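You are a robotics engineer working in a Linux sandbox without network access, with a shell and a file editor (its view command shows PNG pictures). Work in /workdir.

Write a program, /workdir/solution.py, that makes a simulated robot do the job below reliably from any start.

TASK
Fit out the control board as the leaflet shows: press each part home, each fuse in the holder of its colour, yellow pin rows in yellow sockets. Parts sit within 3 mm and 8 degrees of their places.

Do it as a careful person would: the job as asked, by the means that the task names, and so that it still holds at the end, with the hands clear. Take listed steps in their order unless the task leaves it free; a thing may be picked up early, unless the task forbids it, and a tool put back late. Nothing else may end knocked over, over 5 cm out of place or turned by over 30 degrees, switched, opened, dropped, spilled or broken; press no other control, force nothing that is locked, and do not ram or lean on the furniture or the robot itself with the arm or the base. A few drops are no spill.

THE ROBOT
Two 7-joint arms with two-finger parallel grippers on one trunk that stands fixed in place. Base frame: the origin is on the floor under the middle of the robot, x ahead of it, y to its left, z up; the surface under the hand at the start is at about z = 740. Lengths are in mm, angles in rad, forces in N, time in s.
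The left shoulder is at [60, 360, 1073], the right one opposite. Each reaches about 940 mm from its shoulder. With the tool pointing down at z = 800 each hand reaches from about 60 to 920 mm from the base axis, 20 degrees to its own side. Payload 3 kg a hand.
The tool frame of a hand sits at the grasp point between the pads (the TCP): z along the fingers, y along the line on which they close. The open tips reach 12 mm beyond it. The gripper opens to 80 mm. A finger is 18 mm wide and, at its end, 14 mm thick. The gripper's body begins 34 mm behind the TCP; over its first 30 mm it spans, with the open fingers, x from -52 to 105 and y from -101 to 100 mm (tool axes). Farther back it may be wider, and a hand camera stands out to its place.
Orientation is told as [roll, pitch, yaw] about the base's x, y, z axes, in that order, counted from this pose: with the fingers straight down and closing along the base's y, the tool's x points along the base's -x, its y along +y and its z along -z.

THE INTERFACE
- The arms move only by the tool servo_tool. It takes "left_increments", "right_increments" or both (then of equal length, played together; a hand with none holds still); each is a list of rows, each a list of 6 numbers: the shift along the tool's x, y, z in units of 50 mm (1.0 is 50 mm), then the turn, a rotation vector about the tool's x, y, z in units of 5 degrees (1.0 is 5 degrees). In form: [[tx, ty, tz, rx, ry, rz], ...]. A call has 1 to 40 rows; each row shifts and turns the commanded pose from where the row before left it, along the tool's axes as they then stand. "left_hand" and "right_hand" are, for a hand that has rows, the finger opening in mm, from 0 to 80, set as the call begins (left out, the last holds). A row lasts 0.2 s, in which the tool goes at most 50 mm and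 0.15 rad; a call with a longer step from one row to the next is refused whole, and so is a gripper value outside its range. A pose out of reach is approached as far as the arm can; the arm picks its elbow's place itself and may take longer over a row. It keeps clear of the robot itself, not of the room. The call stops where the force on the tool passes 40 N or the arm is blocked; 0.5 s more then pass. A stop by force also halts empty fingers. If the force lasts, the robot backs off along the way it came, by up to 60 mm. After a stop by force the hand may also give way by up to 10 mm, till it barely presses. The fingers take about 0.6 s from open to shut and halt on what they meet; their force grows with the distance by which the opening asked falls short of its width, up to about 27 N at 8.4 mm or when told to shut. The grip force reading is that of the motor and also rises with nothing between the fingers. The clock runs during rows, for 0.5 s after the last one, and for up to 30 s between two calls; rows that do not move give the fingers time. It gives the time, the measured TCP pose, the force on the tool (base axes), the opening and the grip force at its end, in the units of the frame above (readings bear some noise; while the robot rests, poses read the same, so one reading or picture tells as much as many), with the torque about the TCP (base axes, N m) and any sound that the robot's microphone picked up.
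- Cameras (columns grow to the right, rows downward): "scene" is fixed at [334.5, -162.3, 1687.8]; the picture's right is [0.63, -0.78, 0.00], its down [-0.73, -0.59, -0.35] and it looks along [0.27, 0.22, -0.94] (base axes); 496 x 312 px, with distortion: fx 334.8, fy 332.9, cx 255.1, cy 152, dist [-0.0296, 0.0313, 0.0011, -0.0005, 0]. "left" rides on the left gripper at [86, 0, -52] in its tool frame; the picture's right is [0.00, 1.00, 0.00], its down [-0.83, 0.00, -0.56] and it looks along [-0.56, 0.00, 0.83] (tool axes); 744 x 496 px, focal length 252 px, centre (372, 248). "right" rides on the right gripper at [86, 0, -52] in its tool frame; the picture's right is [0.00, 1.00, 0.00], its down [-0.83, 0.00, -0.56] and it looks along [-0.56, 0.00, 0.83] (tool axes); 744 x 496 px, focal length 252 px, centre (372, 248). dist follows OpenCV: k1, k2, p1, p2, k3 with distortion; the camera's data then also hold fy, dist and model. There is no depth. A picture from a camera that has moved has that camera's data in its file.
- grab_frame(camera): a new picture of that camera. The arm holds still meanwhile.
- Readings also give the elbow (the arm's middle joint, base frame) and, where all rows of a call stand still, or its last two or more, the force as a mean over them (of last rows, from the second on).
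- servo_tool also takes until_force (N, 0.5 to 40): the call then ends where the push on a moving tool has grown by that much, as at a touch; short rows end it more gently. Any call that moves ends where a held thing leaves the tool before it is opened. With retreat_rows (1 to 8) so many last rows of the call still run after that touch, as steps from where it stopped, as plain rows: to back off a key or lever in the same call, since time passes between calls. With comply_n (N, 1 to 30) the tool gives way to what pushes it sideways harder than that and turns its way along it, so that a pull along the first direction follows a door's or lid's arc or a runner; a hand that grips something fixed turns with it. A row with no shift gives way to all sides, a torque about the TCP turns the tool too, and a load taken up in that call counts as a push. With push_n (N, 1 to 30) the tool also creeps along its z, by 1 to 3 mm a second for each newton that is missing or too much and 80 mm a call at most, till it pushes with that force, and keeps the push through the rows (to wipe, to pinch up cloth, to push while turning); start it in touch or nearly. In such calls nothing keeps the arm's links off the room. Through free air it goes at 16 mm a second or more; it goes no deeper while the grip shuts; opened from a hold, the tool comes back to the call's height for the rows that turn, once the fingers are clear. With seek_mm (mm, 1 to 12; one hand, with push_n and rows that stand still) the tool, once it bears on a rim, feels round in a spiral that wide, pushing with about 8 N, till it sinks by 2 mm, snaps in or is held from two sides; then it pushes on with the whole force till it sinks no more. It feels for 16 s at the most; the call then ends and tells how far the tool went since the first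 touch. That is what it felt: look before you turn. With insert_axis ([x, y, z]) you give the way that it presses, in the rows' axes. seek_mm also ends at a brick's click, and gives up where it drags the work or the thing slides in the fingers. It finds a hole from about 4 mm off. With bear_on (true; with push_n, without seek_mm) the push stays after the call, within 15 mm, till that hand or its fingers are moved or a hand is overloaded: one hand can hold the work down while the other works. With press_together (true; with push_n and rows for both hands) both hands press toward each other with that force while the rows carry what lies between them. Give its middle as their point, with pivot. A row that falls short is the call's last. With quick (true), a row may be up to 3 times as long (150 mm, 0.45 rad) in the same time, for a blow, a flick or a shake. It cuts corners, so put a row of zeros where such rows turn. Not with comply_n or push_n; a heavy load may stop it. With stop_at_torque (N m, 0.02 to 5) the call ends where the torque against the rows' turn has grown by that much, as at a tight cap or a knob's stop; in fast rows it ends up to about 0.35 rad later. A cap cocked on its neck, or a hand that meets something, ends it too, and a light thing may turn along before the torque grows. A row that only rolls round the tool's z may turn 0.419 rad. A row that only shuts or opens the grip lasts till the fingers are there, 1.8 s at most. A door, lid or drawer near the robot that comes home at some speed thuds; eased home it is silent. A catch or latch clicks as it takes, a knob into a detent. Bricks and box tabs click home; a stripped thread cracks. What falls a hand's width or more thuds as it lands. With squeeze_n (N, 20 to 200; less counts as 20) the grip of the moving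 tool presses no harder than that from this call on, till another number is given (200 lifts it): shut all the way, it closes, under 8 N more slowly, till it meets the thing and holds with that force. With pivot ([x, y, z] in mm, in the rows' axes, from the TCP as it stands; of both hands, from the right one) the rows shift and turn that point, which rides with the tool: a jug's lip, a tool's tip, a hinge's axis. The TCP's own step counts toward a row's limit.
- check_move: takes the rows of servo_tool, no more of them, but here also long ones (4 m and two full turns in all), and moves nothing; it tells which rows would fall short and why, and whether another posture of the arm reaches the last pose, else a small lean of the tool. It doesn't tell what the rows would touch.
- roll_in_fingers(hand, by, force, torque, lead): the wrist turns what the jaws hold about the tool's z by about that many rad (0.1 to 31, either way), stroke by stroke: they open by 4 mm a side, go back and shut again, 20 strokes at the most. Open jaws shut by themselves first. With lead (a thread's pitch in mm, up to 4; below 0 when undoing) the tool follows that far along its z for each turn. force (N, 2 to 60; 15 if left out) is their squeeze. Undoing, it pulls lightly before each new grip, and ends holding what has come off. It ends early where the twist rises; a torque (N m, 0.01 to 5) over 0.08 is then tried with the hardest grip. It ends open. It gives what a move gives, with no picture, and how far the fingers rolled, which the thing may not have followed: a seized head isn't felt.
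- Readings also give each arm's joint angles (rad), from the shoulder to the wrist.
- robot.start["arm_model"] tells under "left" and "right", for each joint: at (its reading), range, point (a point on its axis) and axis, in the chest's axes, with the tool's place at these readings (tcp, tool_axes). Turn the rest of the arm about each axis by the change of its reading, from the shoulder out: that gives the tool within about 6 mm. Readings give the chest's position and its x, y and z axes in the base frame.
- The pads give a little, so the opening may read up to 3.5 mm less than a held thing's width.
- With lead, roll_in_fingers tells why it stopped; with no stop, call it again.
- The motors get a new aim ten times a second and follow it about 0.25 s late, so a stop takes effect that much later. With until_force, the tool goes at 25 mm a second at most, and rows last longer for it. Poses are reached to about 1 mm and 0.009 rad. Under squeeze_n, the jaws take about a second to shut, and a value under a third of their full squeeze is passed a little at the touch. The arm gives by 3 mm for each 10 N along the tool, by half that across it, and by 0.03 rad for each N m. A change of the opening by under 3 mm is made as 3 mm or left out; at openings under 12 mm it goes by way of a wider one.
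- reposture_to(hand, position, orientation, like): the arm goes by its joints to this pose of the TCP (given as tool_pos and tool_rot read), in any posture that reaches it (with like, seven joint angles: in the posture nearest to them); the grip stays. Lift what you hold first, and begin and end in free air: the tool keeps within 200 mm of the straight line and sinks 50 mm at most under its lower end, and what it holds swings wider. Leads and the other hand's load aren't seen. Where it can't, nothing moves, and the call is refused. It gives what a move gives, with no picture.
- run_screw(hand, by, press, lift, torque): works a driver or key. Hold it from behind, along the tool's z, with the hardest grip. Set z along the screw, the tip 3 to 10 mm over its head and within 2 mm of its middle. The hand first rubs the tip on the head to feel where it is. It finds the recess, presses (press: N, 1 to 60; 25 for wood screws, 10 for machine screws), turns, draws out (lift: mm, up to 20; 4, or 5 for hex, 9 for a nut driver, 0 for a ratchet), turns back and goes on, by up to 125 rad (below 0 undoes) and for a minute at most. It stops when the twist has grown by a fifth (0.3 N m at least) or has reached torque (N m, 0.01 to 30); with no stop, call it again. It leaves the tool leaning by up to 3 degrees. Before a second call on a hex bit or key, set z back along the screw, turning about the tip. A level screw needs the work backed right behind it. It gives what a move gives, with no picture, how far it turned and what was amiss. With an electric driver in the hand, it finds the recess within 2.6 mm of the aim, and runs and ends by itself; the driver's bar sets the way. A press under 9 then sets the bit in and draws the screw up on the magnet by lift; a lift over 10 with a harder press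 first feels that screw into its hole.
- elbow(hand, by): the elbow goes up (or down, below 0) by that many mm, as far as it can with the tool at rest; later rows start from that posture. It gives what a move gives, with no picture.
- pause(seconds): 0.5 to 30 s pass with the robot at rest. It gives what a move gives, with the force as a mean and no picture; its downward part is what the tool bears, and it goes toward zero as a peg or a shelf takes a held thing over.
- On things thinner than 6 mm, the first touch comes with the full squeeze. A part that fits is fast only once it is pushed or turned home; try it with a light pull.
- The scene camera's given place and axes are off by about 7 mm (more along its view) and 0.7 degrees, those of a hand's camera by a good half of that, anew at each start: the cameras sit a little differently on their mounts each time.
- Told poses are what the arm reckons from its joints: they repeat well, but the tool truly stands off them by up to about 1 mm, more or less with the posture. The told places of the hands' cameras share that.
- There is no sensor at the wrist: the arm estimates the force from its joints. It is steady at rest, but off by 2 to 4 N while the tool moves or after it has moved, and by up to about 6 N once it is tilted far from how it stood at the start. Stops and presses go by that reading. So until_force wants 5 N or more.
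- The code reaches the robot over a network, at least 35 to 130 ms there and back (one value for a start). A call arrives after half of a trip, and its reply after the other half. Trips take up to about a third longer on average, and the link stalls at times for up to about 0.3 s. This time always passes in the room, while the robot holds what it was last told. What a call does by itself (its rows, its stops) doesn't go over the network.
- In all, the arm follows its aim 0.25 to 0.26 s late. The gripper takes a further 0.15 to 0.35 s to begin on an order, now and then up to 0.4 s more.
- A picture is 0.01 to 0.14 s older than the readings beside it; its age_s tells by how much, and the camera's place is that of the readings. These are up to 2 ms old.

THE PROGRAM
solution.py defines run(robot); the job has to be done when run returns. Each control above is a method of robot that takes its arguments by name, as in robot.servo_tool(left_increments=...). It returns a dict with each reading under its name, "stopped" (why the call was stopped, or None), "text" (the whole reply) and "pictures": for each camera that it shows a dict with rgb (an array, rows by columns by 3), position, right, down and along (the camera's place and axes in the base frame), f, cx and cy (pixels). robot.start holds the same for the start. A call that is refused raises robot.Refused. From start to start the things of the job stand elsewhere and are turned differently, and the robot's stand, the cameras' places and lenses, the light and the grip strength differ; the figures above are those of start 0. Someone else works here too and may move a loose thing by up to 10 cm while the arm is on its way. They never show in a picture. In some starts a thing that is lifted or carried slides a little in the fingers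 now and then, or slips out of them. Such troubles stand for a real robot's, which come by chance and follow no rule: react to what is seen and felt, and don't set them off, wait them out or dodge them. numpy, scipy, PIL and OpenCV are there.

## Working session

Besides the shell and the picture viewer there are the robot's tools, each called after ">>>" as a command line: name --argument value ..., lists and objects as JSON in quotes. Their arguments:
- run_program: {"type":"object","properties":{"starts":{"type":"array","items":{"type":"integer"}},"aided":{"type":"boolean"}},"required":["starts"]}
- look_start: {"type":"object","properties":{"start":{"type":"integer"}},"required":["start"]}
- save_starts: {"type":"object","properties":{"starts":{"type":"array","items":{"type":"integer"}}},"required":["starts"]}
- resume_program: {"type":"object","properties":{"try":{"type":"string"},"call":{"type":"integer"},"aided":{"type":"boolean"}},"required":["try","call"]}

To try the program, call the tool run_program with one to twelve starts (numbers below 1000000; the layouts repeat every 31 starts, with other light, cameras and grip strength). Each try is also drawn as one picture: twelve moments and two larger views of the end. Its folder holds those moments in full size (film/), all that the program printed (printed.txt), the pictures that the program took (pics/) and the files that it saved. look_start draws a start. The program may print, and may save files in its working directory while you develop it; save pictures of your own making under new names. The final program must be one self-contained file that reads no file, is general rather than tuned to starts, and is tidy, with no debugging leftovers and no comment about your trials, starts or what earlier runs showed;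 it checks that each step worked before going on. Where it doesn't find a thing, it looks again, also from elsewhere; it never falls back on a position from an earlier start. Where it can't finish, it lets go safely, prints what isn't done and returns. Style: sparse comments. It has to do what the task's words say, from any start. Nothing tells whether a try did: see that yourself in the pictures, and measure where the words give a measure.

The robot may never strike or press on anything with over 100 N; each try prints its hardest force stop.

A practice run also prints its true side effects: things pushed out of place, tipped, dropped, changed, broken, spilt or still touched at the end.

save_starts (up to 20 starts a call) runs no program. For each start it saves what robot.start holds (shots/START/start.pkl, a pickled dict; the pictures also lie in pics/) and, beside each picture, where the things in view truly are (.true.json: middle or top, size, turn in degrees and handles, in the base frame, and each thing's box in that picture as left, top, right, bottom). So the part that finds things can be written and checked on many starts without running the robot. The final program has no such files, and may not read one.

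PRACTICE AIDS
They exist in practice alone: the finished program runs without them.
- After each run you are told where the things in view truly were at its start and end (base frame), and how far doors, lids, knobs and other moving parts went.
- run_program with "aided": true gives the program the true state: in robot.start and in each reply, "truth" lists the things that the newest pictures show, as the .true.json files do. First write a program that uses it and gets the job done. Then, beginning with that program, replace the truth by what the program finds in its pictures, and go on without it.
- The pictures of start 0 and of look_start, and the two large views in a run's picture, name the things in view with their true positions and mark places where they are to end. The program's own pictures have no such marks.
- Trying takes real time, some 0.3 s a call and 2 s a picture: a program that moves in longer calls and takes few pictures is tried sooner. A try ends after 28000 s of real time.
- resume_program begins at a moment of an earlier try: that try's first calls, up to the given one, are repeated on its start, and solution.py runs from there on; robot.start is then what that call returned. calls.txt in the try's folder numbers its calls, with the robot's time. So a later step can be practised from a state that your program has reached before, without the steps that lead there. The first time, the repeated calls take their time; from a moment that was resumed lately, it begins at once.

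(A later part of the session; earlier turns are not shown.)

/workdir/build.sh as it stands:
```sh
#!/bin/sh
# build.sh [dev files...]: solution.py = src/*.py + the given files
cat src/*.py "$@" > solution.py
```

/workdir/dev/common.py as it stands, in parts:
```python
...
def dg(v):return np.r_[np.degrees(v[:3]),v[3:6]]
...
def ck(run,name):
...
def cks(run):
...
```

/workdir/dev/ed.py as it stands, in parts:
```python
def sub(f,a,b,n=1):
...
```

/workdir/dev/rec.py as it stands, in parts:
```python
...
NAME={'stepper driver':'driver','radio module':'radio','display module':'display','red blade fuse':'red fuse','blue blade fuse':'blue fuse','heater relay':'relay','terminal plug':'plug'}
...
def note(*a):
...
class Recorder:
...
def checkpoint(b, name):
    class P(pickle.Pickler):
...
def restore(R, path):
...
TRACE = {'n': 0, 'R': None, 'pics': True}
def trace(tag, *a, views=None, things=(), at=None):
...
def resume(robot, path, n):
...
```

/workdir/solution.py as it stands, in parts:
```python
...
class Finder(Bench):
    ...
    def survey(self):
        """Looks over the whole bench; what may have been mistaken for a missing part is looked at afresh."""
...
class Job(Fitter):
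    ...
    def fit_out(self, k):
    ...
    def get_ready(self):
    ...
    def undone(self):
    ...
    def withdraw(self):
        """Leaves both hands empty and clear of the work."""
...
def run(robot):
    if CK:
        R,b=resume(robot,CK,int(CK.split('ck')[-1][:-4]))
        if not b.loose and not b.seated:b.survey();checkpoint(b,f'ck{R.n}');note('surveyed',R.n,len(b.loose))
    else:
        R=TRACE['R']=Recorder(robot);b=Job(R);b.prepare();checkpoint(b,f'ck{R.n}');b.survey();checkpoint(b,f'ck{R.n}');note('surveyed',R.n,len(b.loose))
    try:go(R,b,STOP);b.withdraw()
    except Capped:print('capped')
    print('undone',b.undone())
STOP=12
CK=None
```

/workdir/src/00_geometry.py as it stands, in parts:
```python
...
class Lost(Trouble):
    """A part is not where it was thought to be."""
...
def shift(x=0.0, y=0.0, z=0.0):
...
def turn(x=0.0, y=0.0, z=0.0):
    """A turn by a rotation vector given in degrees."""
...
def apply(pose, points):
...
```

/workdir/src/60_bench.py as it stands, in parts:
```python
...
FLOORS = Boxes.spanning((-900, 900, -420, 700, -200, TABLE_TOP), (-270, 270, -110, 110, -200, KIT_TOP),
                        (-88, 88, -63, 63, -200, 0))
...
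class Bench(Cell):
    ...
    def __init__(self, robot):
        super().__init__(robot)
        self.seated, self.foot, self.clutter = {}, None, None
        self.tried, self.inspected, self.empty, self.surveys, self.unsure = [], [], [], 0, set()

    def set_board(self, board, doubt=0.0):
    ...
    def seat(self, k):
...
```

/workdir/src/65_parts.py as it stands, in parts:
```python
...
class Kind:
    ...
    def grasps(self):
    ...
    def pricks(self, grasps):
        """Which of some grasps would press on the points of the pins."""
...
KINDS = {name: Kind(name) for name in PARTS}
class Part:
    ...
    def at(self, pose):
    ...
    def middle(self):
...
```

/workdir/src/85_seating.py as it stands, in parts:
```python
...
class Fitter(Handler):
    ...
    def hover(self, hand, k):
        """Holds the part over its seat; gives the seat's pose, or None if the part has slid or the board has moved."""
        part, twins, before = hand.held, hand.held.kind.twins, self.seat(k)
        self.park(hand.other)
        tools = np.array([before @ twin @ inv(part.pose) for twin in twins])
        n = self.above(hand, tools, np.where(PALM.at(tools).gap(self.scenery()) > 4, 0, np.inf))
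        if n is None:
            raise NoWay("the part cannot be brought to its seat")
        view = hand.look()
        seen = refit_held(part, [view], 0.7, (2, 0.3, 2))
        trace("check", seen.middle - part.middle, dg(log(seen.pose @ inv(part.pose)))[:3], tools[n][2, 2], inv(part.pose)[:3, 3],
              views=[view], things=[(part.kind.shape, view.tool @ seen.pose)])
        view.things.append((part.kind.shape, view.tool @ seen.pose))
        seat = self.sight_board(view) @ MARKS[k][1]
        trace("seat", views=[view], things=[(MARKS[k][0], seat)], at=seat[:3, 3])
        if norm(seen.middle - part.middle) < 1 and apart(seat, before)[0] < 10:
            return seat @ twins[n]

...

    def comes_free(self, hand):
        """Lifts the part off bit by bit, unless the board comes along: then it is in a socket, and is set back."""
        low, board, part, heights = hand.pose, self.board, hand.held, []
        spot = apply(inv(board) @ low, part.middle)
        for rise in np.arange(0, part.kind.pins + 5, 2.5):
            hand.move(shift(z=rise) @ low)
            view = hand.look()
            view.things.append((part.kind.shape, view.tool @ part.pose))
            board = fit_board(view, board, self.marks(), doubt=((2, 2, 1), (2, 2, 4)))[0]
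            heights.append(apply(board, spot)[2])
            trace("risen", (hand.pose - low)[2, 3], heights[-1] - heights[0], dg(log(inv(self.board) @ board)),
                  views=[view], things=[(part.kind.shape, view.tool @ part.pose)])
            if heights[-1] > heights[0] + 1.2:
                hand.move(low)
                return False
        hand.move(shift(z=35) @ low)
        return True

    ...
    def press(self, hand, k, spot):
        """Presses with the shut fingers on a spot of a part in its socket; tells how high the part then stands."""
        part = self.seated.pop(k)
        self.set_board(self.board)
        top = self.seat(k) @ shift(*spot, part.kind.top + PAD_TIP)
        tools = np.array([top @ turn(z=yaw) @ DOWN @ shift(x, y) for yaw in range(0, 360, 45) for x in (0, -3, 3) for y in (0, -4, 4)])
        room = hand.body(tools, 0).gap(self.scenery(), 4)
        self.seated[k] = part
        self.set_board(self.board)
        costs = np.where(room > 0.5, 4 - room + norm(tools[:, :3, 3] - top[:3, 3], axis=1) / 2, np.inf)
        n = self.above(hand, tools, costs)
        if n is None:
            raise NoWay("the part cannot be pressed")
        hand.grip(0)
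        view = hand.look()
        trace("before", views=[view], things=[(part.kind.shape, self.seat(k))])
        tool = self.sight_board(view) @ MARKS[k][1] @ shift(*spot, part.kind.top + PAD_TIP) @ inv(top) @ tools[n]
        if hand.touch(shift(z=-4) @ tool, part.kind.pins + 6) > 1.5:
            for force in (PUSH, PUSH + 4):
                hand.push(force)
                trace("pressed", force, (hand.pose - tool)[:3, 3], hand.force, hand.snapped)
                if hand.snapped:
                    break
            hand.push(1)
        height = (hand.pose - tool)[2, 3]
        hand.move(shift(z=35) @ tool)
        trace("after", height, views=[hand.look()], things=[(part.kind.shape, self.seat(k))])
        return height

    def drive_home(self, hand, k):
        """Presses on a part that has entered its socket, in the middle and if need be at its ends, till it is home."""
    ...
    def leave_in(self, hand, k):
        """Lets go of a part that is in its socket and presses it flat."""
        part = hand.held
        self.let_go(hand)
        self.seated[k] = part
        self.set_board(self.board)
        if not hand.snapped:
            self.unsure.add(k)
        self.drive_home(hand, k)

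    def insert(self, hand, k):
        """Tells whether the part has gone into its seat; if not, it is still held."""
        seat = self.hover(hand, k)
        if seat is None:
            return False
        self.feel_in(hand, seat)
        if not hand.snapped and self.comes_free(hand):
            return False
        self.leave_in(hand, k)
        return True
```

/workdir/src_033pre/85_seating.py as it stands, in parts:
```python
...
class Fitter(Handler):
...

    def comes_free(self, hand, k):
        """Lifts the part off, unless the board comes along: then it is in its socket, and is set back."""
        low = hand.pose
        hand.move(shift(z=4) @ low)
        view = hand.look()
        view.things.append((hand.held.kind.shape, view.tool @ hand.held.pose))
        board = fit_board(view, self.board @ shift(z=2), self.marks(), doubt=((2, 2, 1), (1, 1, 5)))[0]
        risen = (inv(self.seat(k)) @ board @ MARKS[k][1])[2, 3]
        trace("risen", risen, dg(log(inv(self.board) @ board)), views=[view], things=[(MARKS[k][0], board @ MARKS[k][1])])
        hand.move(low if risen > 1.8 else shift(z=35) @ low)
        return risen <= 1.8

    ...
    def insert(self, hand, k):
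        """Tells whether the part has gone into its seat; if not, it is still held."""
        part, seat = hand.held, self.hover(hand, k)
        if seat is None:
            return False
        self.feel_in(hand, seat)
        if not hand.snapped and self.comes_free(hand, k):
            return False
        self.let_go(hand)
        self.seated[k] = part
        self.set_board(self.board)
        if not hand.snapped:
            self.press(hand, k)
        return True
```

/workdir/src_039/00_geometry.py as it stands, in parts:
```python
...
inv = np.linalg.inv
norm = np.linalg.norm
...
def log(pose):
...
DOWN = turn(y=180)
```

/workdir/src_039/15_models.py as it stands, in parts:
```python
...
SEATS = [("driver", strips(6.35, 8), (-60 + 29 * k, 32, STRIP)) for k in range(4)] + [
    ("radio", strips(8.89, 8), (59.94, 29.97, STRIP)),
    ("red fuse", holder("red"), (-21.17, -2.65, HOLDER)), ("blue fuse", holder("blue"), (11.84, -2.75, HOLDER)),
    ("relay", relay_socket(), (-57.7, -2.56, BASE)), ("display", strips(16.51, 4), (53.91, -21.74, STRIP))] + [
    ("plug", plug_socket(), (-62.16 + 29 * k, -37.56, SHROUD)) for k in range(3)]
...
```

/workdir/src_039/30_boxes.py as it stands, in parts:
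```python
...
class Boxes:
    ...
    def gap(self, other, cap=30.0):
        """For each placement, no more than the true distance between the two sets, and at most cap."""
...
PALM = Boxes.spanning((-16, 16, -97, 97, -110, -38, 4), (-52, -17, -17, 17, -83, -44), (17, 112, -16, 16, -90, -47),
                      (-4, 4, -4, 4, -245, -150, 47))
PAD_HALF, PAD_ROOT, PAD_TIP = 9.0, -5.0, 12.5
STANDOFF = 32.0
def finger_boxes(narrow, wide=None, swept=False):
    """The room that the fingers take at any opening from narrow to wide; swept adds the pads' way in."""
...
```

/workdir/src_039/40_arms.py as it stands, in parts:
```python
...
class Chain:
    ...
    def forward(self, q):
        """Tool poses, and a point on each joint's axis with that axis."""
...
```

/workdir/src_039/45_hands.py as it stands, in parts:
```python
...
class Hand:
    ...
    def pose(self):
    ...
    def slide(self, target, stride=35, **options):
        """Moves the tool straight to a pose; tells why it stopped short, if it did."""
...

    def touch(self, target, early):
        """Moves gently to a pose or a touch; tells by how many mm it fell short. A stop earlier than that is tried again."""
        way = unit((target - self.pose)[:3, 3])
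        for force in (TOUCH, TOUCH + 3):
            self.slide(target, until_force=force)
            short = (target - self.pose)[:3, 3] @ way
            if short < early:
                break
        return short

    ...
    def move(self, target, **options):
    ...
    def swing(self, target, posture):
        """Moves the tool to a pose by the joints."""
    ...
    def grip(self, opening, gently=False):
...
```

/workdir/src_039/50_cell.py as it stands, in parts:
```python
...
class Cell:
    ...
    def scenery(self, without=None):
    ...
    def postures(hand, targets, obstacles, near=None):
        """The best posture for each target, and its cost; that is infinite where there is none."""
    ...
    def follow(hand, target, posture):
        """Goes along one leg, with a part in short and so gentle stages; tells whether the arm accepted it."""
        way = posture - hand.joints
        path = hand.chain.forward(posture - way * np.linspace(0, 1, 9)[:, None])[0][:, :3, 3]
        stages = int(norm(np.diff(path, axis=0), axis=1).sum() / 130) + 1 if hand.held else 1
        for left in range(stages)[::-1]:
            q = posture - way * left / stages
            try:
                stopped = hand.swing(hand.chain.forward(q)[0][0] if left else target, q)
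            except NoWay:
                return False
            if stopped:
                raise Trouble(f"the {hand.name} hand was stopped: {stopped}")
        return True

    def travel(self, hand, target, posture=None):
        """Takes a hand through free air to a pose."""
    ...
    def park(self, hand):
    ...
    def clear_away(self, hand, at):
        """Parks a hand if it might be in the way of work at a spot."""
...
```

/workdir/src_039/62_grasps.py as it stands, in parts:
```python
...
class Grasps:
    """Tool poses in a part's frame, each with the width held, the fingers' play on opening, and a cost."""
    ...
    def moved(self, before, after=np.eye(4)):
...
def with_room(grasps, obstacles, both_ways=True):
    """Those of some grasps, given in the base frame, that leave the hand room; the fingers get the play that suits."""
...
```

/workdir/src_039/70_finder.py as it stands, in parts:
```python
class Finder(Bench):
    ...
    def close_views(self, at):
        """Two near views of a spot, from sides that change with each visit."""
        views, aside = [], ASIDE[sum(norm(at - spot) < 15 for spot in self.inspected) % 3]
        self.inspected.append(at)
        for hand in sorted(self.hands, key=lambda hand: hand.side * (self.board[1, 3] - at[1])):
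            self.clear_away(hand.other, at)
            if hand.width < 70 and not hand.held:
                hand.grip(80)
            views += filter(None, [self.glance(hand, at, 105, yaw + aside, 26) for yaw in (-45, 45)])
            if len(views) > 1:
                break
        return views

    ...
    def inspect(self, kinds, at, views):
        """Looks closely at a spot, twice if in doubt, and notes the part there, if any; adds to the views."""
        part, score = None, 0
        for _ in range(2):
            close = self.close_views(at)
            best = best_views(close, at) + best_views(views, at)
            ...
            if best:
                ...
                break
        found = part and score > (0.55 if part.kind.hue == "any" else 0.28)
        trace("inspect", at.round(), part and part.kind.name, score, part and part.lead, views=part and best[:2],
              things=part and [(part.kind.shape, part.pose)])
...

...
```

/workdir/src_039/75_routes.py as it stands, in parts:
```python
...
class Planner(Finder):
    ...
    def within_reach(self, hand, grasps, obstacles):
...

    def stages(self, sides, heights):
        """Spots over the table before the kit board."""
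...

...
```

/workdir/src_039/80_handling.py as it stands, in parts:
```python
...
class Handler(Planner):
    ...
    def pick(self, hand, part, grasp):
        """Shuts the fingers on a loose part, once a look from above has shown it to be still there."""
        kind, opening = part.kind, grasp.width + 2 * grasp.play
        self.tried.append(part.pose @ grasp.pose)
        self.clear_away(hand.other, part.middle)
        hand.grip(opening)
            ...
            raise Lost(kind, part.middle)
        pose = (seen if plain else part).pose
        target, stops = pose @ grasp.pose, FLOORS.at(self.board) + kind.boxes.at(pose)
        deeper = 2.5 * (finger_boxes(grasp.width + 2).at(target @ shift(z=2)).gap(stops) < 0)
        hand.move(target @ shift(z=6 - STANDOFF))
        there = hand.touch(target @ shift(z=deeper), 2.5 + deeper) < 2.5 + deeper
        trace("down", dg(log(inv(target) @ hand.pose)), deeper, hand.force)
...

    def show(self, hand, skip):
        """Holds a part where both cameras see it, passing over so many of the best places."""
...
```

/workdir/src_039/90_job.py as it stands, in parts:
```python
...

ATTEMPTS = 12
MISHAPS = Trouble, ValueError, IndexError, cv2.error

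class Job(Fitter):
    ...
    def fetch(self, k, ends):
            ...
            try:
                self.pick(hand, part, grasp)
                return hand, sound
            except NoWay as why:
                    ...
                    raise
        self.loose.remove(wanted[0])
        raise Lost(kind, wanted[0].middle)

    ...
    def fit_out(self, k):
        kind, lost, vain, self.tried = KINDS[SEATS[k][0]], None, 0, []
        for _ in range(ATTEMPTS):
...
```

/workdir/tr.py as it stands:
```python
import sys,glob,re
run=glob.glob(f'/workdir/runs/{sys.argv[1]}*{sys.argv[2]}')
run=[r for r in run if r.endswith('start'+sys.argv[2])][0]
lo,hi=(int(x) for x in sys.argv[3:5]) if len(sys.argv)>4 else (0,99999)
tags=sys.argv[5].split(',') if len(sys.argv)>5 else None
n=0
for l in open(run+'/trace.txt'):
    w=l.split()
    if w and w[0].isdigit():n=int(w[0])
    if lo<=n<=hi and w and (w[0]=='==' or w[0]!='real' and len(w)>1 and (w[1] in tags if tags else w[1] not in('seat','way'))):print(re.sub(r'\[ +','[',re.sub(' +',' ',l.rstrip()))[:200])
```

```bash
cd /workdir; cp -r src src_040pre; cat > /tmp/e1.py <<'E'
exec(open('/workdir/dev/ed.py').read())
# pick
sub('80_handling.py','''        self.tried.append(part.pose @ grasp.pose)
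        self.clear_away''','''        self.clear_away''')
sub('80_handling.py','''        pose = (seen if plain else part).pose
        target, stops = pose @ grasp.pose, FLOORS.at(self.board) + kind.boxes.at(pose)
''','''        pose = (seen if plain else part).pose
        target, stops = pose @ grasp.pose, FLOORS.at(self.board) + kind.boxes.at(pose)
        self.tried.append(target)
''')
sub('80_handling.py','hand.touch(target @ shift(z=deeper), 2.5 + deeper) <','hand.touch(target @ shift(z=deeper), 2.5 + deeper, 3) <')
sub('45_hands.py','def touch(self, target, early):','def touch(self, target, early, stride=35):')
sub('45_hands.py','self.slide(target, until_force=force)','self.slide(target, stride, until_force=force)')
# duplicates
sub('70_finder.py','''        found = part and score > (0.55 if part.kind.hue == "any" else 0.28)
''','''        taken = [other.middle for other in self.loose + [other.at(self.seat(k)) for k, other in self.seated.items()]]
        found = part and score > (0.55 if part.kind.hue == "any" else 0.28) and all(norm(part.middle - spot) > 7 for spot in taken)
''')
# refused short legs
sub('50_cell.py','''            try:
                stopped = hand.swing(hand.chain.forward(q)[0][0] if left else target, q)
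            except NoWay:
                return False
            if stopped:
''','''            pose = hand.chain.forward(q)[0][0] if left else target
            try:
                stopped = hand.swing(pose, q)
            except NoWay:
                if abs(q - hand.joints).max() > 0.5:
                    return False
                for step in hand.chain.forward(np.linspace(hand.joints, q, 4)[1:-1])[0]:
                    hand.move(step)
                stopped = hand.slide(pose)
            if stopped:
''')
# lift test
sub('85_seating.py','''    def comes_free(self, hand):
        """Lifts the part off bit by bit, unless the board comes along: then it is in a socket, and is set back."""
        low, board, part, heights = hand.pose, self.board, hand.held, []
        spot = apply(inv(board) @ low, part.middle)
        for rise in np.arange(0, part.kind.pins + 5, 2.5):
            hand.move(shift(z=rise) @ low)
''','''    def comes_free(self, hand, k):
        """Lifts the part off bit by bit, unless it is deep and holds fast or the board comes along: then it is in its socket."""
        low, board, part, heights = hand.pose, self.board, hand.held, []
        spot, deep = apply(inv(board) @ low, part.middle), (low @ part.pose - self.seat(k))[2, 3] < 3.3
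        for rise in np.arange(0, part.kind.pins + 5, 2.5):
            hand.move(shift(z=rise) @ low)
            if rise and deep and (hand.pose - low)[2, 3] < 0.9:
                trace("fast", (hand.pose - low)[2, 3], hand.force)
                return False
''')
sub('85_seating.py','self.comes_free(hand)','self.comes_free(hand, k)')
sub('90_job.py','self.comes_free(hand)','self.comes_free(hand, k)')
sub('85_seating.py','''            self.unsure.add(k)
        self.drive_home(hand, k)
''','''            self.unsure.add(k)
        try:
            self.drive_home(hand, k)
        except NoWay:
            hand.other.snapped = hand.snapped
            self.drive_home(hand.other, k)
''')
sub('85_seating.py','''        part = self.seated.pop(k)
        self.set_board(self.board)
        top =''','''        self.park(hand.other)
        part = self.seated.pop(k)
        self.set_board(self.board)
        top =''')
E
python3 /tmp/e1.py; cat dev/ed.py; grep -n "def fit_board" -A32 src/20_vision.py
```

```text
def sub(f,a,b,n=1):
    f='/workdir/src/'+f.replace('.py','')+'.py';t=open(f).read();assert t.count(a)>=1,(f,a);assert n==0 or t.count(a)==n,(f,a,t.count(a));open(f,'w').write(t.replace(a,b))
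def cut(f,a,b,new):
    f='/workdir/src/'+f.replace('.py','')+'.py';t=open(f).read();i=t.index(a);j=t.index(b,i) if b else len(t);open(f,'w').write(t[:i]+new+t[j:])
```

```bash
cd /workdir; cat > dev/t_x.py <<'E'
exec(open('/workdir/dev/common.py').read())
for run,n,xy in (('039_start3',512,(838,33)),('039_start6',449,(675,197)),('039_start12',469,(868,112)),('039_start13',406,(735,145))):
    n=max(c for c in cks(run) if c<=n)
    b=ck(run,f'ck{n}');P=min(b.loose,key=lambda p:norm(p.middle[:2]-xy));obs=b.scenery(P)
    print(run,n,'in board',apply(inv(b.board),P.middle),'in foot',apply(inv(b.foot),P.middle),'foot',apply(inv(b.board),b.foot[:3,3]),dg(log(inv(b.board)@b.foot))[2].round(),'z dir',np.degrees(np.arctan2(*(inv(b.board)@P.pose)[1::-1,2])).round(),[ (p.kind.name,(p.middle-P.middle).round()) for p in b.loose if 0<norm(p.middle-P.middle)<70])
    for name,op,z in (('open',30,741+PAD_TIP),('top',0,apply(P.pose,P.kind.shape.verts)[:,2].max()+PAD_TIP-1)):
      for lean in (0,15,30):
        yaws=np.arange(0,360,10)
        T=np.array([shift(*P.middle[:2],z+lean/6)@turn(y=-lean)@turn(z=y)@DOWN for y in yaws])
        f=finger_boxes(op).at(T).gap(obs)>0;p=PALM.at(T).gap(obs)>4
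        r=np.any([np.isfinite(b.postures(h,T,obs)[1]) for h in b.hands],0)
        print(' ',name,lean,''.join('#' if a and c and d else 'f' if not a else 'p' if not c else 'r' for a,c,d in zip(f,p,r)))
E
OMP_NUM_THREADS=1 python3 dev/t_x.py
```

```text
039_start3 512 in board [-23.15 132.98 -16.52] in foot [ 72.19 -44.1    9.68] foot [-93.76 179.56 -26.2 ] -2.0 z dir 179.0 [('display', array([-33., -18.,  11.]))]
  open 0 rrrrffffffffffffppppppffffffffffffrr
  open 15 pfffffffffffffffffrfffffffffffffffff
  open 30 pfffffffffffffffff#fffffffffffffffff
  top 0 rrrrrpppppppprpppppppprpppppppprrrrr
  top 15 ######ppppppp###########ppppppp#####
  top 30 ppppppppppppppp#######pppppppppppppp
039_start6 449 in board [-286.92   21.72  -19.03] in foot [-273.92 -161.94    7.17] foot [-15.45 187.73 -26.2 ] 1.0 z dir 57.0 []
  open 0 ffffffff###fffffffffffffff###fffffff
  open 15 ffffffffffffffffffffffffffffffffffff
  open 30 ffffffffffffffffffffffffffffffffffff
  top 0 ####################################
  top 15 ####################################
  top 30 p########pppp##############pppp#####
039_start12 469 in board [-102.23  163.42  -19.03] in foot [ 20.86 -11.71   7.17] foot [-122.18  176.62  -26.2 ] -4.0 z dir -35.0 []
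  open 0 pffffffffffffffffppffffffffffffffffp
  open 15 rffffffffffffffffppffffffffffffffffr
  open 30 ppfffffffffffffff###fffffffffffffffp
  top 0 rrpppppppppppppppppppppppppppppppprr
  top 15 ####pppppppppppppppppppppppppppp####
  top 30 ppppp#ppppppppp#########pppppppppppp
039_start13 406 in board [-185.32  131.4   -19.03] in foot [-205.59  -56.62    7.17] foot [ 17.1  198.47 -26.2 ] 3.0 z dir -5.0 []
  open 0 ###fffffffffffffpppppfffffffffffff##
  open 15 ##fffffffffffffff###fffffffffffffff#
  open 30 ppfffffffffffffff###fffffffffffffffp
  top 0 #######ppppp####pppp#####ppppp######
  top 15 ####################################
  top 30 ppppppppppppppp#######pppppppppppppp
```

```bash
cd /workdir; for sc in 3:519:545 6:458:500 12:476:500 13:414:440; do IFS=: read s a b <<< "$sc"; echo == $s; python3 tr.py 039 $s $a $b | cut -c1-150; awk "/^## $((a+1)) /,/^## $((a+9)) /" runs/039_start$s/log.txt | grep -E '^##|grasp_force|width|heard' | awk '/^##/{printf "\n%s %s %s ", $2,$3,$(NF-1) $NF;next}{printf "%s ", $2}' ; echo; done
```

```text
== 3
519 down [0.04 -0.02 0.11 -0.24 -0.14 0.4 ] 0.0 [0.7 0.2 0.1]
520 grip 22.8 23.66 17.8 True
527 laid [-0.35 0.36 0.01] 4.46
536 inspect [505. 8. 747.] driver 2.2 1000.0 | true [0.2 0.6 -0.5] -1.6
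536 route 3 driver 13.61 left [505. 9. 750.] 106.61 True
542 hover [-1.36 -0.89 -0.15] 1.01 True | true [0.8 0. 0.5] -0.5
544 down [0.06 0.09 0.13 -0.01 0.33 0.13] 0.0 [0.5 -1. -0.7]
545 grip 14.8 15.33 26.0 False

520 servo_tool 'left_hand':19.28} 22.8 17.8 79.6 0.1 
521 servo_tool 0.07],2)} 22.6 17.6 79.6 0.1 
522 reposture_to 0.38,-2.35]} 22.6 18.5 79.6 0.0 
523 reposture_to 0.22,-2.35]} 22.6 18.0 79.6 0.1 
524 reposture_to 0.06,-2.35]} 22.6 17.7 79.6 0.1 
525 reposture_to 0.1,-2.27]} 22.6 17.9 79.6 0.0 
526 reposture_to 0.17,-2.2]} 22.6 17.4 79.6 0.1 
527 servo_tool 'until_force':6.0} 22.6 17.2 79.6 0.0 
528 servo_tool 'left_hand':31.8} 
== 6
458 down [0.03 -0.1 -0.18 0.01 -0.75 2.21] 2.5 [-1.2 -0.6 -0.7]
459 grip 27.1 28.47 18.9 True
464 laid [-0.33 0.48 -0.6 ] 4.28
475 inspect [454. 9. 746.] None 0 None
490 inspect [456. -49. 746.] driver 1.33 1000.0 | true [0.1 0.2 -0.1] -1.1
490 route 3 driver 13.89 left [450. -51. 747.] 106.08 True
495 hover [-0.01 0.12 0.03] 0.83 True | true [0.2 -0.1 -0. ] -0.6
497 down [-0.24 0.02 0.07 0.47 0.49 1.53] 2.5 [0.7 -1.5 3. ]
498 grip 19.6 20.32 37.7 False

459 servo_tool 'right_hand':19.28} 38.9 0.1 27.1 18.9 
460 servo_tool -0.12],2)} 38.9 0.0 27.1 18.2 
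461 reposture_to 0.75,1.53]} 38.9 0.1 27.1 18.2 
462 reposture_to 0.78,1.15]} 38.9 0.0 27.1 18.9 
463 reposture_to 0.82,0.75]} 38.9 0.0 27.1 18.3 
464 servo_tool 'until_force':6.0} 38.9 0.1 27.1 18.9 
465 servo_tool 'right_hand':36.1} 38.9 0.0 36.1 0.1 
466 servo_tool -0.0],2)} 38.9 0.0 36.1 0.1 
467 reposture_to 0.85,-0.29]} 
== 12
476 down [-0.12 -0.09 0.17 0.01 -0.1 -0.49] 0.0 [-1. 1.8 0.3]
477 grip 25.2 28.48 16.9 True
484 laid [-0.19 -0.43 -0.63] 3.46
494 inspect [505. 9. 746.] driver 1.85 1000.0 | true [0.4 -0.1 0.3] -1.1
494 route 3 driver 14.41 left [504. 9. 747.] 106.08 True
499 hover [0.8 0.27 -0.01] 1.25 True | true [0.4 0.1 0.2] -1.3

477 servo_tool 'left_hand':19.28} 25.2 16.9 0.0 21.7 
478 servo_tool 0.11],2)} 25.2 16.8 0.0 21.6 
479 reposture_to 0.31,-2.36]} 25.2 16.8 0.0 21.4 
480 reposture_to 0.19,-2.29]} 25.2 16.8 0.0 21.9 
481 reposture_to 0.07,-2.22]} 25.2 16.6 0.0 22.4 
482 reposture_to 0.13,-2.13]} 25.2 16.8 0.0 21.9 
483 reposture_to 0.22,-2.06]} 25.2 16.3 0.0 21.2 
484 servo_tool 'until_force':6.0} 25.2 16.2 0.0 21.9 
485 servo_tool 'left_hand':34.2} 
== 13
414 down [-0.25 -0.21 -0.05 0.11 0.12 -0.14] 0.0 [-1.4 -1.4 -0.9]
415 grip 21.0 24.82 3.0 True
421 laid [0.49 1.36 -0.73] 2.79
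431 inspect [439. 57. 746.] None 0 None

415 servo_tool 'left_hand':19.28} 21.0 3.0 0.0 28.9 
416 servo_tool -0.04],2)} 21.0 2.3 0.0 28.8 
417 reposture_to 0.78,0.4]} 21.0 2.3 0.0 29.1 
418 reposture_to 0.7,0.38]} 21.0 2.6 0.0 28.9 
419 reposture_to 0.64,0.39]} 21.0 2.4 0.0 29.3 
420 reposture_to 0.59,0.4]} 21.0 2.7 0.0 29.3 
421 servo_tool 'until_force':6.0} 21.0 10.3 0.0 29.1 
422 servo_tool 'left_hand':30.0} 30.1 0.0 0.0 29.6 
423 servo_tool -0.05],2)} 
```

```bash
cd /workdir; cat > /tmp/e2.py <<'E'
exec(open('/workdir/dev/ed.py').read())
sub('75_routes.py','''    def stages(self, sides, heights):''','''    def strokes(self, part):
        """Ways to sweep the shut fingers past a corner of a part, the best first, as (cost, hand, tool pose, shift along its y)."""
        kind, obstacles, middle, ways = part.kind, self.scenery(part), shift(*part.middle), []
        floor, length = apply(part.pose, kind.shape.verts)[:, 2].min(), kind.shape.radius + 9
        sense = next((np.sign(angle) for angle in (20, -20, 40, -40, 60, -60) if len(with_room(
            kind.grasps.moved(middle @ turn(z=angle) @ inv(middle) @ part.pose), obstacles))), 0)
        for side, way in product((-1, 1), repeat=2):
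            tools = np.array([middle @ turn(z=yaw) @ DOWN @ turn(y=lean) @ shift(side * (PAD_HALF + 4), -way * (length + 8))
                              for yaw in range(0, 360, 10) for lean in (0, -15, 15, -30, 30)])
            high = tools[:, 2, 3] + PAD_TIP * tools[:, 2, 2] - PAD_HALF * abs(tools[:, 2, 0]) - floor - 2
            tools[:, :3, 3] -= tools[:, :3, 2] * (high / tools[:, 2, 2])[:, None]
            ahead = np.array([shift(*(4 * side * tool[:3, 0] - 14 * way * tool[:3, 1]) * (-1, -1, 0) + (0, 0, 8)) for tool in tools])
            crowded = 8 - kind.boxes.at(ahead @ part.pose).gap(obstacles, 8)
            starts = Grasps(tools, np.zeros(len(tools)), crowded + 4 * side * way * sense)
            for step in (0.5, 0.5, -1):
                starts = with_room(starts, obstacles, False).moved(np.eye(4), shift(y=step * way * length))
            for hand in self.hands:
                some = self.within_reach(hand, starts, obstacles)
                ways += [(some.cost[n], hand, some.pose[n], way * length) for n in np.argsort(some.cost)[:2]]
        return sorted(ways, key=lambda way: way[0])

    def stages(self, sides, heights):''')
sub('80_handling.py','''    def show(self, hand, skip):''','''    def nudge(self, part):
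        """Turns a part that offers no good hold with a push at its corner; it has to be found anew then."""
        for cost, hand, start, length in self.strokes(part)[:4]:
            self.clear_away(hand.other, part.middle)
            hand.grip(0)
            try:
                self.travel(hand, start @ shift(z=-STANDOFF))
            except NoWay:
                continue
            self.loose.remove(part)
            self.nudges += 1
            if hand.touch(start @ shift(z=4), 4, 3) < 4:
                hand.move(hand.pose @ shift(z=-1.5))
                hand.slide(hand.pose @ shift(y=length), 4, until_force=8)
            trace("nudge", cost, hand.name, dg(log(inv(start) @ hand.pose)), length, hand.force)
            hand.move(hand.pose @ shift(y=-np.sign(length), z=-STANDOFF))
            raise Lost(part.kind, part.middle + start[:3, 1] * length / 2)

    def show(self, hand, skip):''')
sub('90_job.py','''            try:
                self.pick(hand, part, grasp)''','''            if part.kind.name in HEADERS and part.kind.pricks(grasp) and self.nudges < 4:
                self.nudge(part)
            try:
                self.pick(hand, part, grasp)''')
sub('90_job.py','''        self.loose.remove(wanted[0])
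''','''        self.nudge(wanted[0])
        self.loose.remove(wanted[0])
''')
sub('90_job.py','''ATTEMPTS = 12
''','''ATTEMPTS = 14
HEADERS = "driver", "radio", "display"  # their pins stick in a pad that presses on them
''')
sub('90_job.py','kind, lost, vain, self.tried = KINDS[SEATS[k][0]], None, 0, []','kind, lost, vain, self.tried, self.nudges = KINDS[SEATS[k][0]], None, 0, [], 0')
sub('60_bench.py','''        self.tried, self.inspected, self.empty, self.surveys, self.unsure = [], [], [], 0, set()''','''        self.tried, self.inspected, self.empty, self.unsure = [], [], [], set()
        self.surveys = self.nudges = 0''')
E
python3 /tmp/e2.py; cat > dev/t_x.py <<'E'
exec(open('/workdir/dev/common.py').read())
for run,n,xy in (('039_start3',512,(838,33)),('039_start6',449,(675,197)),('039_start12',469,(868,112)),('039_start13',406,(735,145))):
    n=max(c for c in cks(run) if c<=n)
    b=ck(run,f'ck{n}');P=min(b.loose,key=lambda p:norm(p.middle[:2]-xy));obs=b.scenery(P)
    t=time.time();W=b.strokes(P);print(run,len(W),round(time.time()-t,1),'z dir',np.degrees(np.arctan2(*(inv(b.board)@P.pose)[1::-1,2])).round())
    for c,h,T,l in W[:4]:
        L=inv(b.board)@T;r=L[:3,3]-apply(inv(b.board),P.middle);u=L[:3,1]*l
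        print('  ',round(c,1),h.name,r,'push',u,'sense',np.sign(np.cross(r,u)[2]),'lean',np.degrees(np.arccos(-L[2,2])).round(),finger_boxes(0).at(T).gap(P.kind.boxes.at(P.pose)),finger_boxes(0).at(T@shift(y=l)).gap(P.kind.boxes.at(P.pose)))
E
OMP_NUM_THREADS=1 python3 dev/t_x.py
```

```text
039_start3 6 1.2 z dir 179.0
   4.1 left [-33.85   4.96   7.64] push [24.18  4.13  0.  ] sense -1.0 lean 30.0 3.361488129554008 -7.496279893021702
   4.4 left [-32.47  10.77   7.64] push [24.53 -0.13  0.  ] sense -1.0 lean 30.0 3.428799025203313 -7.38215227023881
   14.0 left [33.9   4.61  7.64] push [-24.13   4.38   0.  ] sense 1.0 lean 30.0 1.828073298484746 -7.524840568790294
   16.7 left [32.58 10.43  7.64] push [-24.53   0.13  -0.  ] sense 1.0 lean 30.0 1.9443138030274358 -7.38215227023881
039_start6 12 0.6 z dir 57.0
   2.7 left [  0.61 -34.33   9.23] push [-8.26 23.1  -0.  ] sense -1.0 lean 15.0 2.377162968708987 -6.180801751852407
   2.9 left [ -4.05 -35.99   9.23] push [-8.26 23.1  -0.  ] sense -1.0 lean 15.0 3.9058854347040914 -5.647500077057081
   4.2 left [ -1.29 -35.01   7.33] push [-8.26 23.1  -0.  ] sense -1.0 lean 0.0 3.0135747191103617 -5.142577317262852
   5.1 left [ -5.36 -33.91   9.23] push [-4.12 24.18 -0.  ] sense -1.0 lean 15.0 2.287867156617746 -6.397180980530914
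039_start12 5 0.7 z dir -35.0
   12.5 left [ 25.08 -26.14   9.23] push [-23.03   8.43   0.  ] sense -1.0 lean 15.0 7.110604862958618 -5.531255399929202
   12.7 left [ 29.23 -21.38   9.23] push [-24.15   4.3    0.  ] sense -1.0 lean 15.0 6.72149352815716 -5.000552344921915
   12.9 left [-38.61  -1.75  10.15] push [ 21.22 -12.3   -0.  ] sense 1.0 lean 30.0 6.670818064825771 -3.3072832209069727
   15.1 left [-36.02  -3.79   9.23] push [23.03 -8.43 -0.  ] sense 1.0 lean 15.0 4.465464601321001 -5.531255399929067
039_start13 12 0.9 z dir -5.0
   0.7 left [35.02  0.86  7.33] push [-22.99   8.54  -0.  ] sense 1.0 lean 0.0 7.006565280825185 -6.296059283481911
   0.7 left [34.34  6.93  7.33] push [-24.13   4.42  -0.  ] sense 1.0 lean 0.0 6.863271513342749 -6.2828363496905695
   1.7 left [34.32 -1.03  9.23] push [-22.99   8.54  -0.  ] sense 1.0 lean 15.0 6.937766464576561 -7.547865077032361
   1.8 left [33.97  4.95  9.23] push [-24.13   4.42  -0.  ] sense 1.0 lean 15.0 6.843947129124952 -7.781469423770988
```

```bash
cd /workdir; cat > dev/main.py <<'E'
def report(R,b,k):
    c=apply(b.seat(k),KINDS[SEATS[k][0]].shape.centre)
    note('==',k,SEATS[k][0],k in b.seated,k in b.unsure,[(np.round(t['centre']-c,1).tolist(),t['yaw'],t['tilt']) for t in R.truth or [] if t['name'] in NAME and norm(t['centre']-c)<12],'ck',R.n)
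def go(R,b,stop=12):
    for k in list(range(stop))*2 if stop>0 else b.undone()[:-stop]:
        if k not in b.undone():continue
        t0=time.time();b.fit_out(k);report(R,b,k);checkpoint(b,f'ck{R.n}');note('real',round(time.time()-t0))
def which(robot):
    class N:start={}
    return min(CK,key=lambda f:abs(restore(N,f).hands[0].readings['t']-robot.start['t']))
def run(robot):
    if CK:
        f=which(robot);R,b=resume(robot,f,int(f.split('ck')[-1][:-4]))
        if not b.loose and not b.seated:b.survey();checkpoint(b,f'ck{R.n}');note('surveyed',R.n,len(b.loose))
    else:
        R=TRACE['R']=Recorder(robot);b=Job(R);b.get_ready();checkpoint(b,f'ck{R.n}');note('surveyed',R.n,len(b.loose))
    try:go(R,b,STOP);b.withdraw()
    except Capped:print('capped')
    print('undone',b.undone())
E
cat > mk.sh <<'E'
#!/bin/sh
# mk.sh STOP [RUN/ckN ...]: dev build that does the seats below STOP (or the next -STOP), perhaps from checkpoints
./build.sh dev/rec.py dev/main.py
echo "STOP=$1" >> solution.py; shift
echo "CK=[$(for c in "$@"; do ls /workdir/runs/$c.pkl >/dev/null && printf "'/workdir/runs/$c.pkl',"; done)]" >> solution.py
python3 -m py_compile solution.py && tail -2 solution.py
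E
./mk.sh -1 039_start3/ck512 039_start6/ck449 039_start12/ck469 039_start13/ck406
```

```text
STOP=-1
CK=['/workdir/runs/039_start3/ck512.pkl','/workdir/runs/039_start6/ck449.pkl','/workdir/runs/039_start12/ck469.pkl','/workdir/runs/039_start13/ck406.pkl',]
```

>>> resume_program --try "039_start13" --call 406 --aided true

```text
start 13: the program ran to its end; ended at 916 s after 113 calls; force stops 0; side effects: none; picture: runs/040_start13/film.png
truly, at the start (base frame, mm): stepper driver middle [735.0, 145.0, 747.0], turned 85.0 degrees; stepper driver middle [758.0, 69.0, 750.0], turned -13.0 degrees; stepper driver middle [627.0, 212.0, 761.0], turned -93.0 degrees; stepper driver middle [756.0, 175.0, 747.0], turned -54.0 degrees; radio module middle [742.0, 226.0, 747.0], turned -2.0 degrees; display module middle [600.0, 95.0, 765.0], turned -90.0 degrees; red blade fuse middle [727.0, 0.0, 742.0], turned 71.0 degrees; blue blade fuse middle [503.0, -188.0, 756.0], turned 73.0 degrees; heater relay middle [594.0, -160.0, 762.0], turned -79.0 degrees; terminal plug middle [509.0, -4.0, 760.0], turned -21.0 degrees; terminal plug middle [693.0, -308.0, 760.0], turned -99.0 degrees; terminal plug middle [576.0, -208.0, 760.0], turned 38.0 degrees; control board middle [605.0, -40.0, 765.0], turned -90.0 degrees; control kit board middle [605.0, -40.0, 753.0], turned -90.0 degrees; controller leaflet middle [900.0, -53.0, 873.0], turned -87.0 degrees; teal t-shirt middle [592.0, -533.0, 784.0], its own corners (two of the hem, then the upper outer ends) [[600.0, -627.0, 743.0], [573.0, -523.0, 742.0], [721.0, -614.0, 752.0], [533.0, -602.0, 741.0]], the middle of its top edge [625.0, -423.0, 745.0], 12% lying open
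truly, at the end (base frame, mm): stepper driver middle [637.0, -68.0, 779.0], turned -90.0 degrees; stepper driver middle [637.0, -39.0, 779.0], turned -90.0 degrees; stepper driver middle [636.0, 19.0, 779.0], turned -90.0 degrees; stepper driver middle [637.0, -10.0, 779.0], turned -90.0 degrees; radio module middle [742.0, 226.0, 747.0], turned -2.0 degrees; display module middle [600.0, 95.0, 765.0], turned -90.0 degrees; red blade fuse middle [727.0, 0.0, 742.0], turned 71.0 degrees; blue blade fuse middle [503.0, -188.0, 756.0], turned 73.0 degrees; heater relay middle [593.0, -160.0, 762.0], turned -79.0 degrees; terminal plug middle [508.0, -4.0, 760.0], turned -21.0 degrees; terminal plug middle [693.0, -308.0, 760.0], turned -99.0 degrees; terminal plug middle [576.0, -208.0, 760.0], turned 38.0 degrees; teal t-shirt middle [592.0, -533.0, 784.0], its own corners (two of the hem, then the upper outer ends) [[600.0, -627.0, 743.0], [573.0, -523.0, 742.0], [721.0, -614.0, 752.0], [533.0, -602.0, 741.0]], the middle of its top edge [625.0, -423.0, 745.0], 12% lying open; control board middle [605.0, -41.0, 765.0], turned -90.0 degrees; control kit board middle [605.0, -40.0, 753.0], turned -90.0 degrees
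undone [4, 5, 6, 7, 8, 9, 10, 11]
```

>>> resume_program --try "039_start12" --call 469 --aided true

```text
start 12: the program ran to its end; ended at 1232 s after 117 calls; force stops 0; side effects: none; picture: runs/041_start12/film.png
truly, at the start (base frame, mm): stepper driver middle [857.0, 184.0, 747.0], turned -169.0 degrees; stepper driver middle [709.0, 277.0, 761.0], turned -1.0 degrees; stepper driver middle [868.0, 111.0, 747.0], turned 54.0 degrees; stepper driver middle [782.0, 168.0, 761.0], turned -45.0 degrees; radio module middle [802.0, 67.0, 761.0], turned 14.0 degrees; display module middle [824.0, 297.0, 748.0], turned -24.0 degrees; red blade fuse middle [802.0, -136.0, 756.0], turned 33.0 degrees; blue blade fuse middle [628.0, -256.0, 756.0], turned -179.0 degrees; heater relay middle [693.0, -307.0, 748.0], turned 69.0 degrees; terminal plug middle [664.0, 174.0, 760.0], turned -89.0 degrees; terminal plug middle [758.0, -164.0, 760.0], turned 17.0 degrees; terminal plug middle [563.0, 85.0, 748.0], turned 160.0 degrees; control board middle [705.0, 10.0, 765.0], turned -90.0 degrees; control kit board middle [705.0, 10.0, 753.0], turned -90.0 degrees; teal t-shirt middle [692.0, -483.0, 784.0], its own corners (two of the hem, then the upper outer ends) [[701.0, -577.0, 743.0], [673.0, -473.0, 742.0], [821.0, -564.0, 752.0], [633.0, -552.0, 741.0]], the middle of its top edge [725.0, -373.0, 745.0], 12% lying open
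truly, at the end (base frame, mm): stepper driver middle [736.0, 41.0, 779.0], turned -90.0 degrees; stepper driver middle [736.0, 70.0, 779.0], turned -90.0 degrees; stepper driver middle [736.0, -17.0, 779.0], turned -90.0 degrees; stepper driver middle [737.0, 12.0, 779.0], turned -90.0 degrees; radio module middle [802.0, 67.0, 761.0], turned 14.0 degrees; display module middle [824.0, 297.0, 748.0], turned -24.0 degrees; red blade fuse middle [802.0, -136.0, 756.0], turned 33.0 degrees; blue blade fuse middle [628.0, -256.0, 756.0], turned -180.0 degrees; heater relay middle [693.0, -307.0, 748.0], turned 69.0 degrees; terminal plug middle [664.0, 174.0, 760.0], turned -89.0 degrees; terminal plug middle [758.0, -164.0, 760.0], turned 17.0 degrees; terminal plug middle [563.0, 85.0, 748.0], turned 160.0 degrees; teal t-shirt middle [692.0, -483.0, 784.0], its own corners (two of the hem, then the upper outer ends) [[701.0, -577.0, 743.0], [673.0, -473.0, 742.0], [821.0, -564.0, 752.0], [633.0, -552.0, 741.0]], the middle of its top edge [725.0, -373.0, 745.0], 12% lying open
undone [4, 5, 6, 7, 8, 9, 10, 11]
```

```bash
cd /workdir; python3 tr.py 040 13 | cut -c1-160; python3 tr.py 041 12 | cut -c1-160
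```

```text
406 route 3 driver 57.25 left [735. 145. 747.] 106.08 False
413 nudge 0.68 left [0.11 0.11 0.17 0.51 25.42 0.31] 24.53 [-1.8 0.1 0. ]
414 TROUBLE the driver is not to be had at [739. 156. 747.]
422 inspect [739. 156. 746.] driver 2.25 1000.0 | true [0.3 0.2 0.2] -1.1
422 route 3 driver 56.71 left [736. 161. 747.] 106.08 False
428 nudge 0.17 left [0.23 0.11 -0.03 -0.13 25.94 1.01] 24.53 [-2.7 0.3 -1.4]
429 TROUBLE the driver is not to be had at [738. 173. 747.]
436 inspect [738. 173. 746.] driver 1.9 1000.0 | true [0.3 0.2 0.2] -1.1
436 route 3 driver 55.73 left [733. 177. 747.] 106.08 False
440 hover [0.44 0.04 0.04] 2.14 True | true [0.2 -0.1 -0.1] -0.9
442 down [0.2 -0.01 -0.14 -0.86 0.05 0.24] 0.0 [-1.9 1. -0.7]
443 grip 19.5 21.86 38.4 False
445 !! reposture_to stopped (left hand): the held thing left the tool; the commanded pose is now the measured one []
445 TROUBLE the driver slipped out at [691. 190. 808.]
461 inspect [646. 251. 746.] driver 1.59 1000.0 | true [-0.2 0. 0.3] 0.0
461 route 3 driver 12.91 left [644. 252. 751.] 180.0 True
466 hover [0.64 0.96 -0.01] 1.86 True | true [-0.9 0.2 -0.5] 0.4
468 down [-0.02 -0.31 0.07 0.34 0.42 -0.37] 0.0 [-3.3 2.3 -1.3]
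469 grip 14.4 15.33 38.2 False
478 gauge left [1.82 0.02 -1.05] [1.05 -0.84 1.23] 0.58 1000.0 | true [0.8 -0. -0.2] 0.5
484 spot [0.58 -0.03 -0.49] grasp [0. 0. 22.86] [0. 0. -1.] 8.8 5.0 7.58 | true [1.3 -0.1 -0.3] 1.3
487 taken [-0.02 0.16 0.13 -0.88 0.25 -0.25] 7.8 [-0.1 1.9 -0.2] [-4.9 1.8 1.6]
495 gauge right [0.23 0.46 0.53] [-1.19 -0.07 -0.01] 1.39 1000.0 | true [0.2 0.2 0.5] -0.1
502 check [0.13 -0.15 0.22] [0.35 1.28 -0.07] -1.0 [0.07 1.14 23.64] | true [-1.4 0.2 0.9] -0.4
502 board [0.27 0.09 0.06 -0.33 -0.37 -0.68] [0.79]
506 push (0, 0) [0.01 0.13 9.06] [-0.29 0.41 4.96] [-0.39 0.86 -0.36] [0.2 0.3 27.6] True 7.8
512 before | true [0. 0.1 0.5] 0.0
512 board [0.28 0.02 -0.06 -0.22 -0.25 -0.73] [0.78]
514 pressed 30.0 [0.35 -0.26 0.83] [1. 1.3 30.1] True
518 after 0.83 | true [0.1 0.1 0.6] 0.0
== 3 driver True False [([0.5, 0.1, 0.3], -90.0, 0)] ck 518
469 route 3 driver 59.27 left [868. 112. 747.] 106.08 False
475 nudge 12.48 left [0.26 -0.01 0.11 -0.78 24.21 1.69] 24.53 [1.6 -0.3 -0.3]
476 TROUBLE the driver is not to be had at [872. 124. 747.]
484 inspect [872. 124. 746.] driver 1.02 1000.0 | true [0.2 -2.2 1. ] -7.1
484 route 3 driver 55.55 left [876. 124. 747.] 106.08 False
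489 hover [0.63 -0.59 0.2 ] 0.78 True | true [-0.6 1.7 0.5] -5.4
491 down [0.24 0.11 -0.22 0.69 -0.29 -1.04] 2.5 [-0.3 3. -2. ]
492 grip 20.4 22.48 27.9 False
499 laid [0.68 0.75 -1.34] 3.46
509 inspect [505. 9. 746.] driver 1.33 1000.0 | true [-0.1 -0.1 -0.7] -1.1
509 route 3 driver 14.42 left [503. 9. 747.] 106.08 True
514 hover [0.2 -0.44 -0.13] 1.94 True | true [0.3 0.4 0.4] -1.3
516 down [-0.14 0.02 -0.1 -0.1 0.13 2.09] 2.5 [-0.8 1.9 0.4]
517 grip 20.1 20.32 28.3 False
527 gauge left [-1.45 0.55 0.72] [-0.12 -1.03 -0.53] 0.58 1000.0 | true [0.5 0.1 0.4] 0.6
536 spot [1.28 -0.08 -1.05] grasp [-0. -0. 19.86] [0. -0. -1.] 13.86 5.0 6.83 | true [2.6 -0.7 0.2] 1.2
543 gauge left [0.1 0. -0.03] [-0.11 -0.48 -0.24] 0.56 1000.0 | true [0. -0. -0.3] 0.2
552 spot [0.86 -0.19 -0.84] grasp [-0. -0. 19.86] [0. -0. -1.] 13.86 5.0 6.92 | true [1.6 -0.9 0. ] 1.4
555 taken [-0.02 0.05 0.2 -0.35 0.3 -0.29] 13.3 [-1.2 -2. 0.3] [1.1 1. -4.8]
563 gauge right [0.09 0.37 -0.76] [0.11 -2.37 -0.28] 0.85 1000.0 | true [-0.4 -0.2 0.7] 1.0
569 check [-0.14 -0.22 -0.2 ] [0.13 1.01 -0.07] -1.0 [-1.03 0.4 19.36] | true [-0.4 -0.3 -0.2] 0.8
569 board [0.16 -0.19 0.06 0.12 -0.21 0.06] [0.36]
573 push (0, 0) [-0.31 -0.01 9.03] [-0.12 0.68 5.13] [0.08 -0.61 -1.28] [3.1 1.5 24.2] True 13.3
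579 before | true [-0.9 0.6 0.9] 1.0
579 board [0.39 -0.23 -0.04 0.22 0.01 -0.13] [0.35]
581 pressed 30.0 [-0.57 -0.02 0.32] [0.3 0.2 29.7] True
585 after 0.52 | true [-0. 0.6 0.4] -0.0
== 3 driver True False [([-0.6, 0.3, 0.3], -90.0, 0)] ck 585
```

```bash
cd /workdir; cp -r src src_042; ./mk.sh 12; free -m | head -2; df -h /workdir | tail -1; du -sh runs
```

```text
STOP=12
CK=[]
               total        used        free      shared  buff/cache   available
Mem:            3984         352        3688          13         135        3632
/dev/vda        252G   21G   61G  25% /
19G	runs
```

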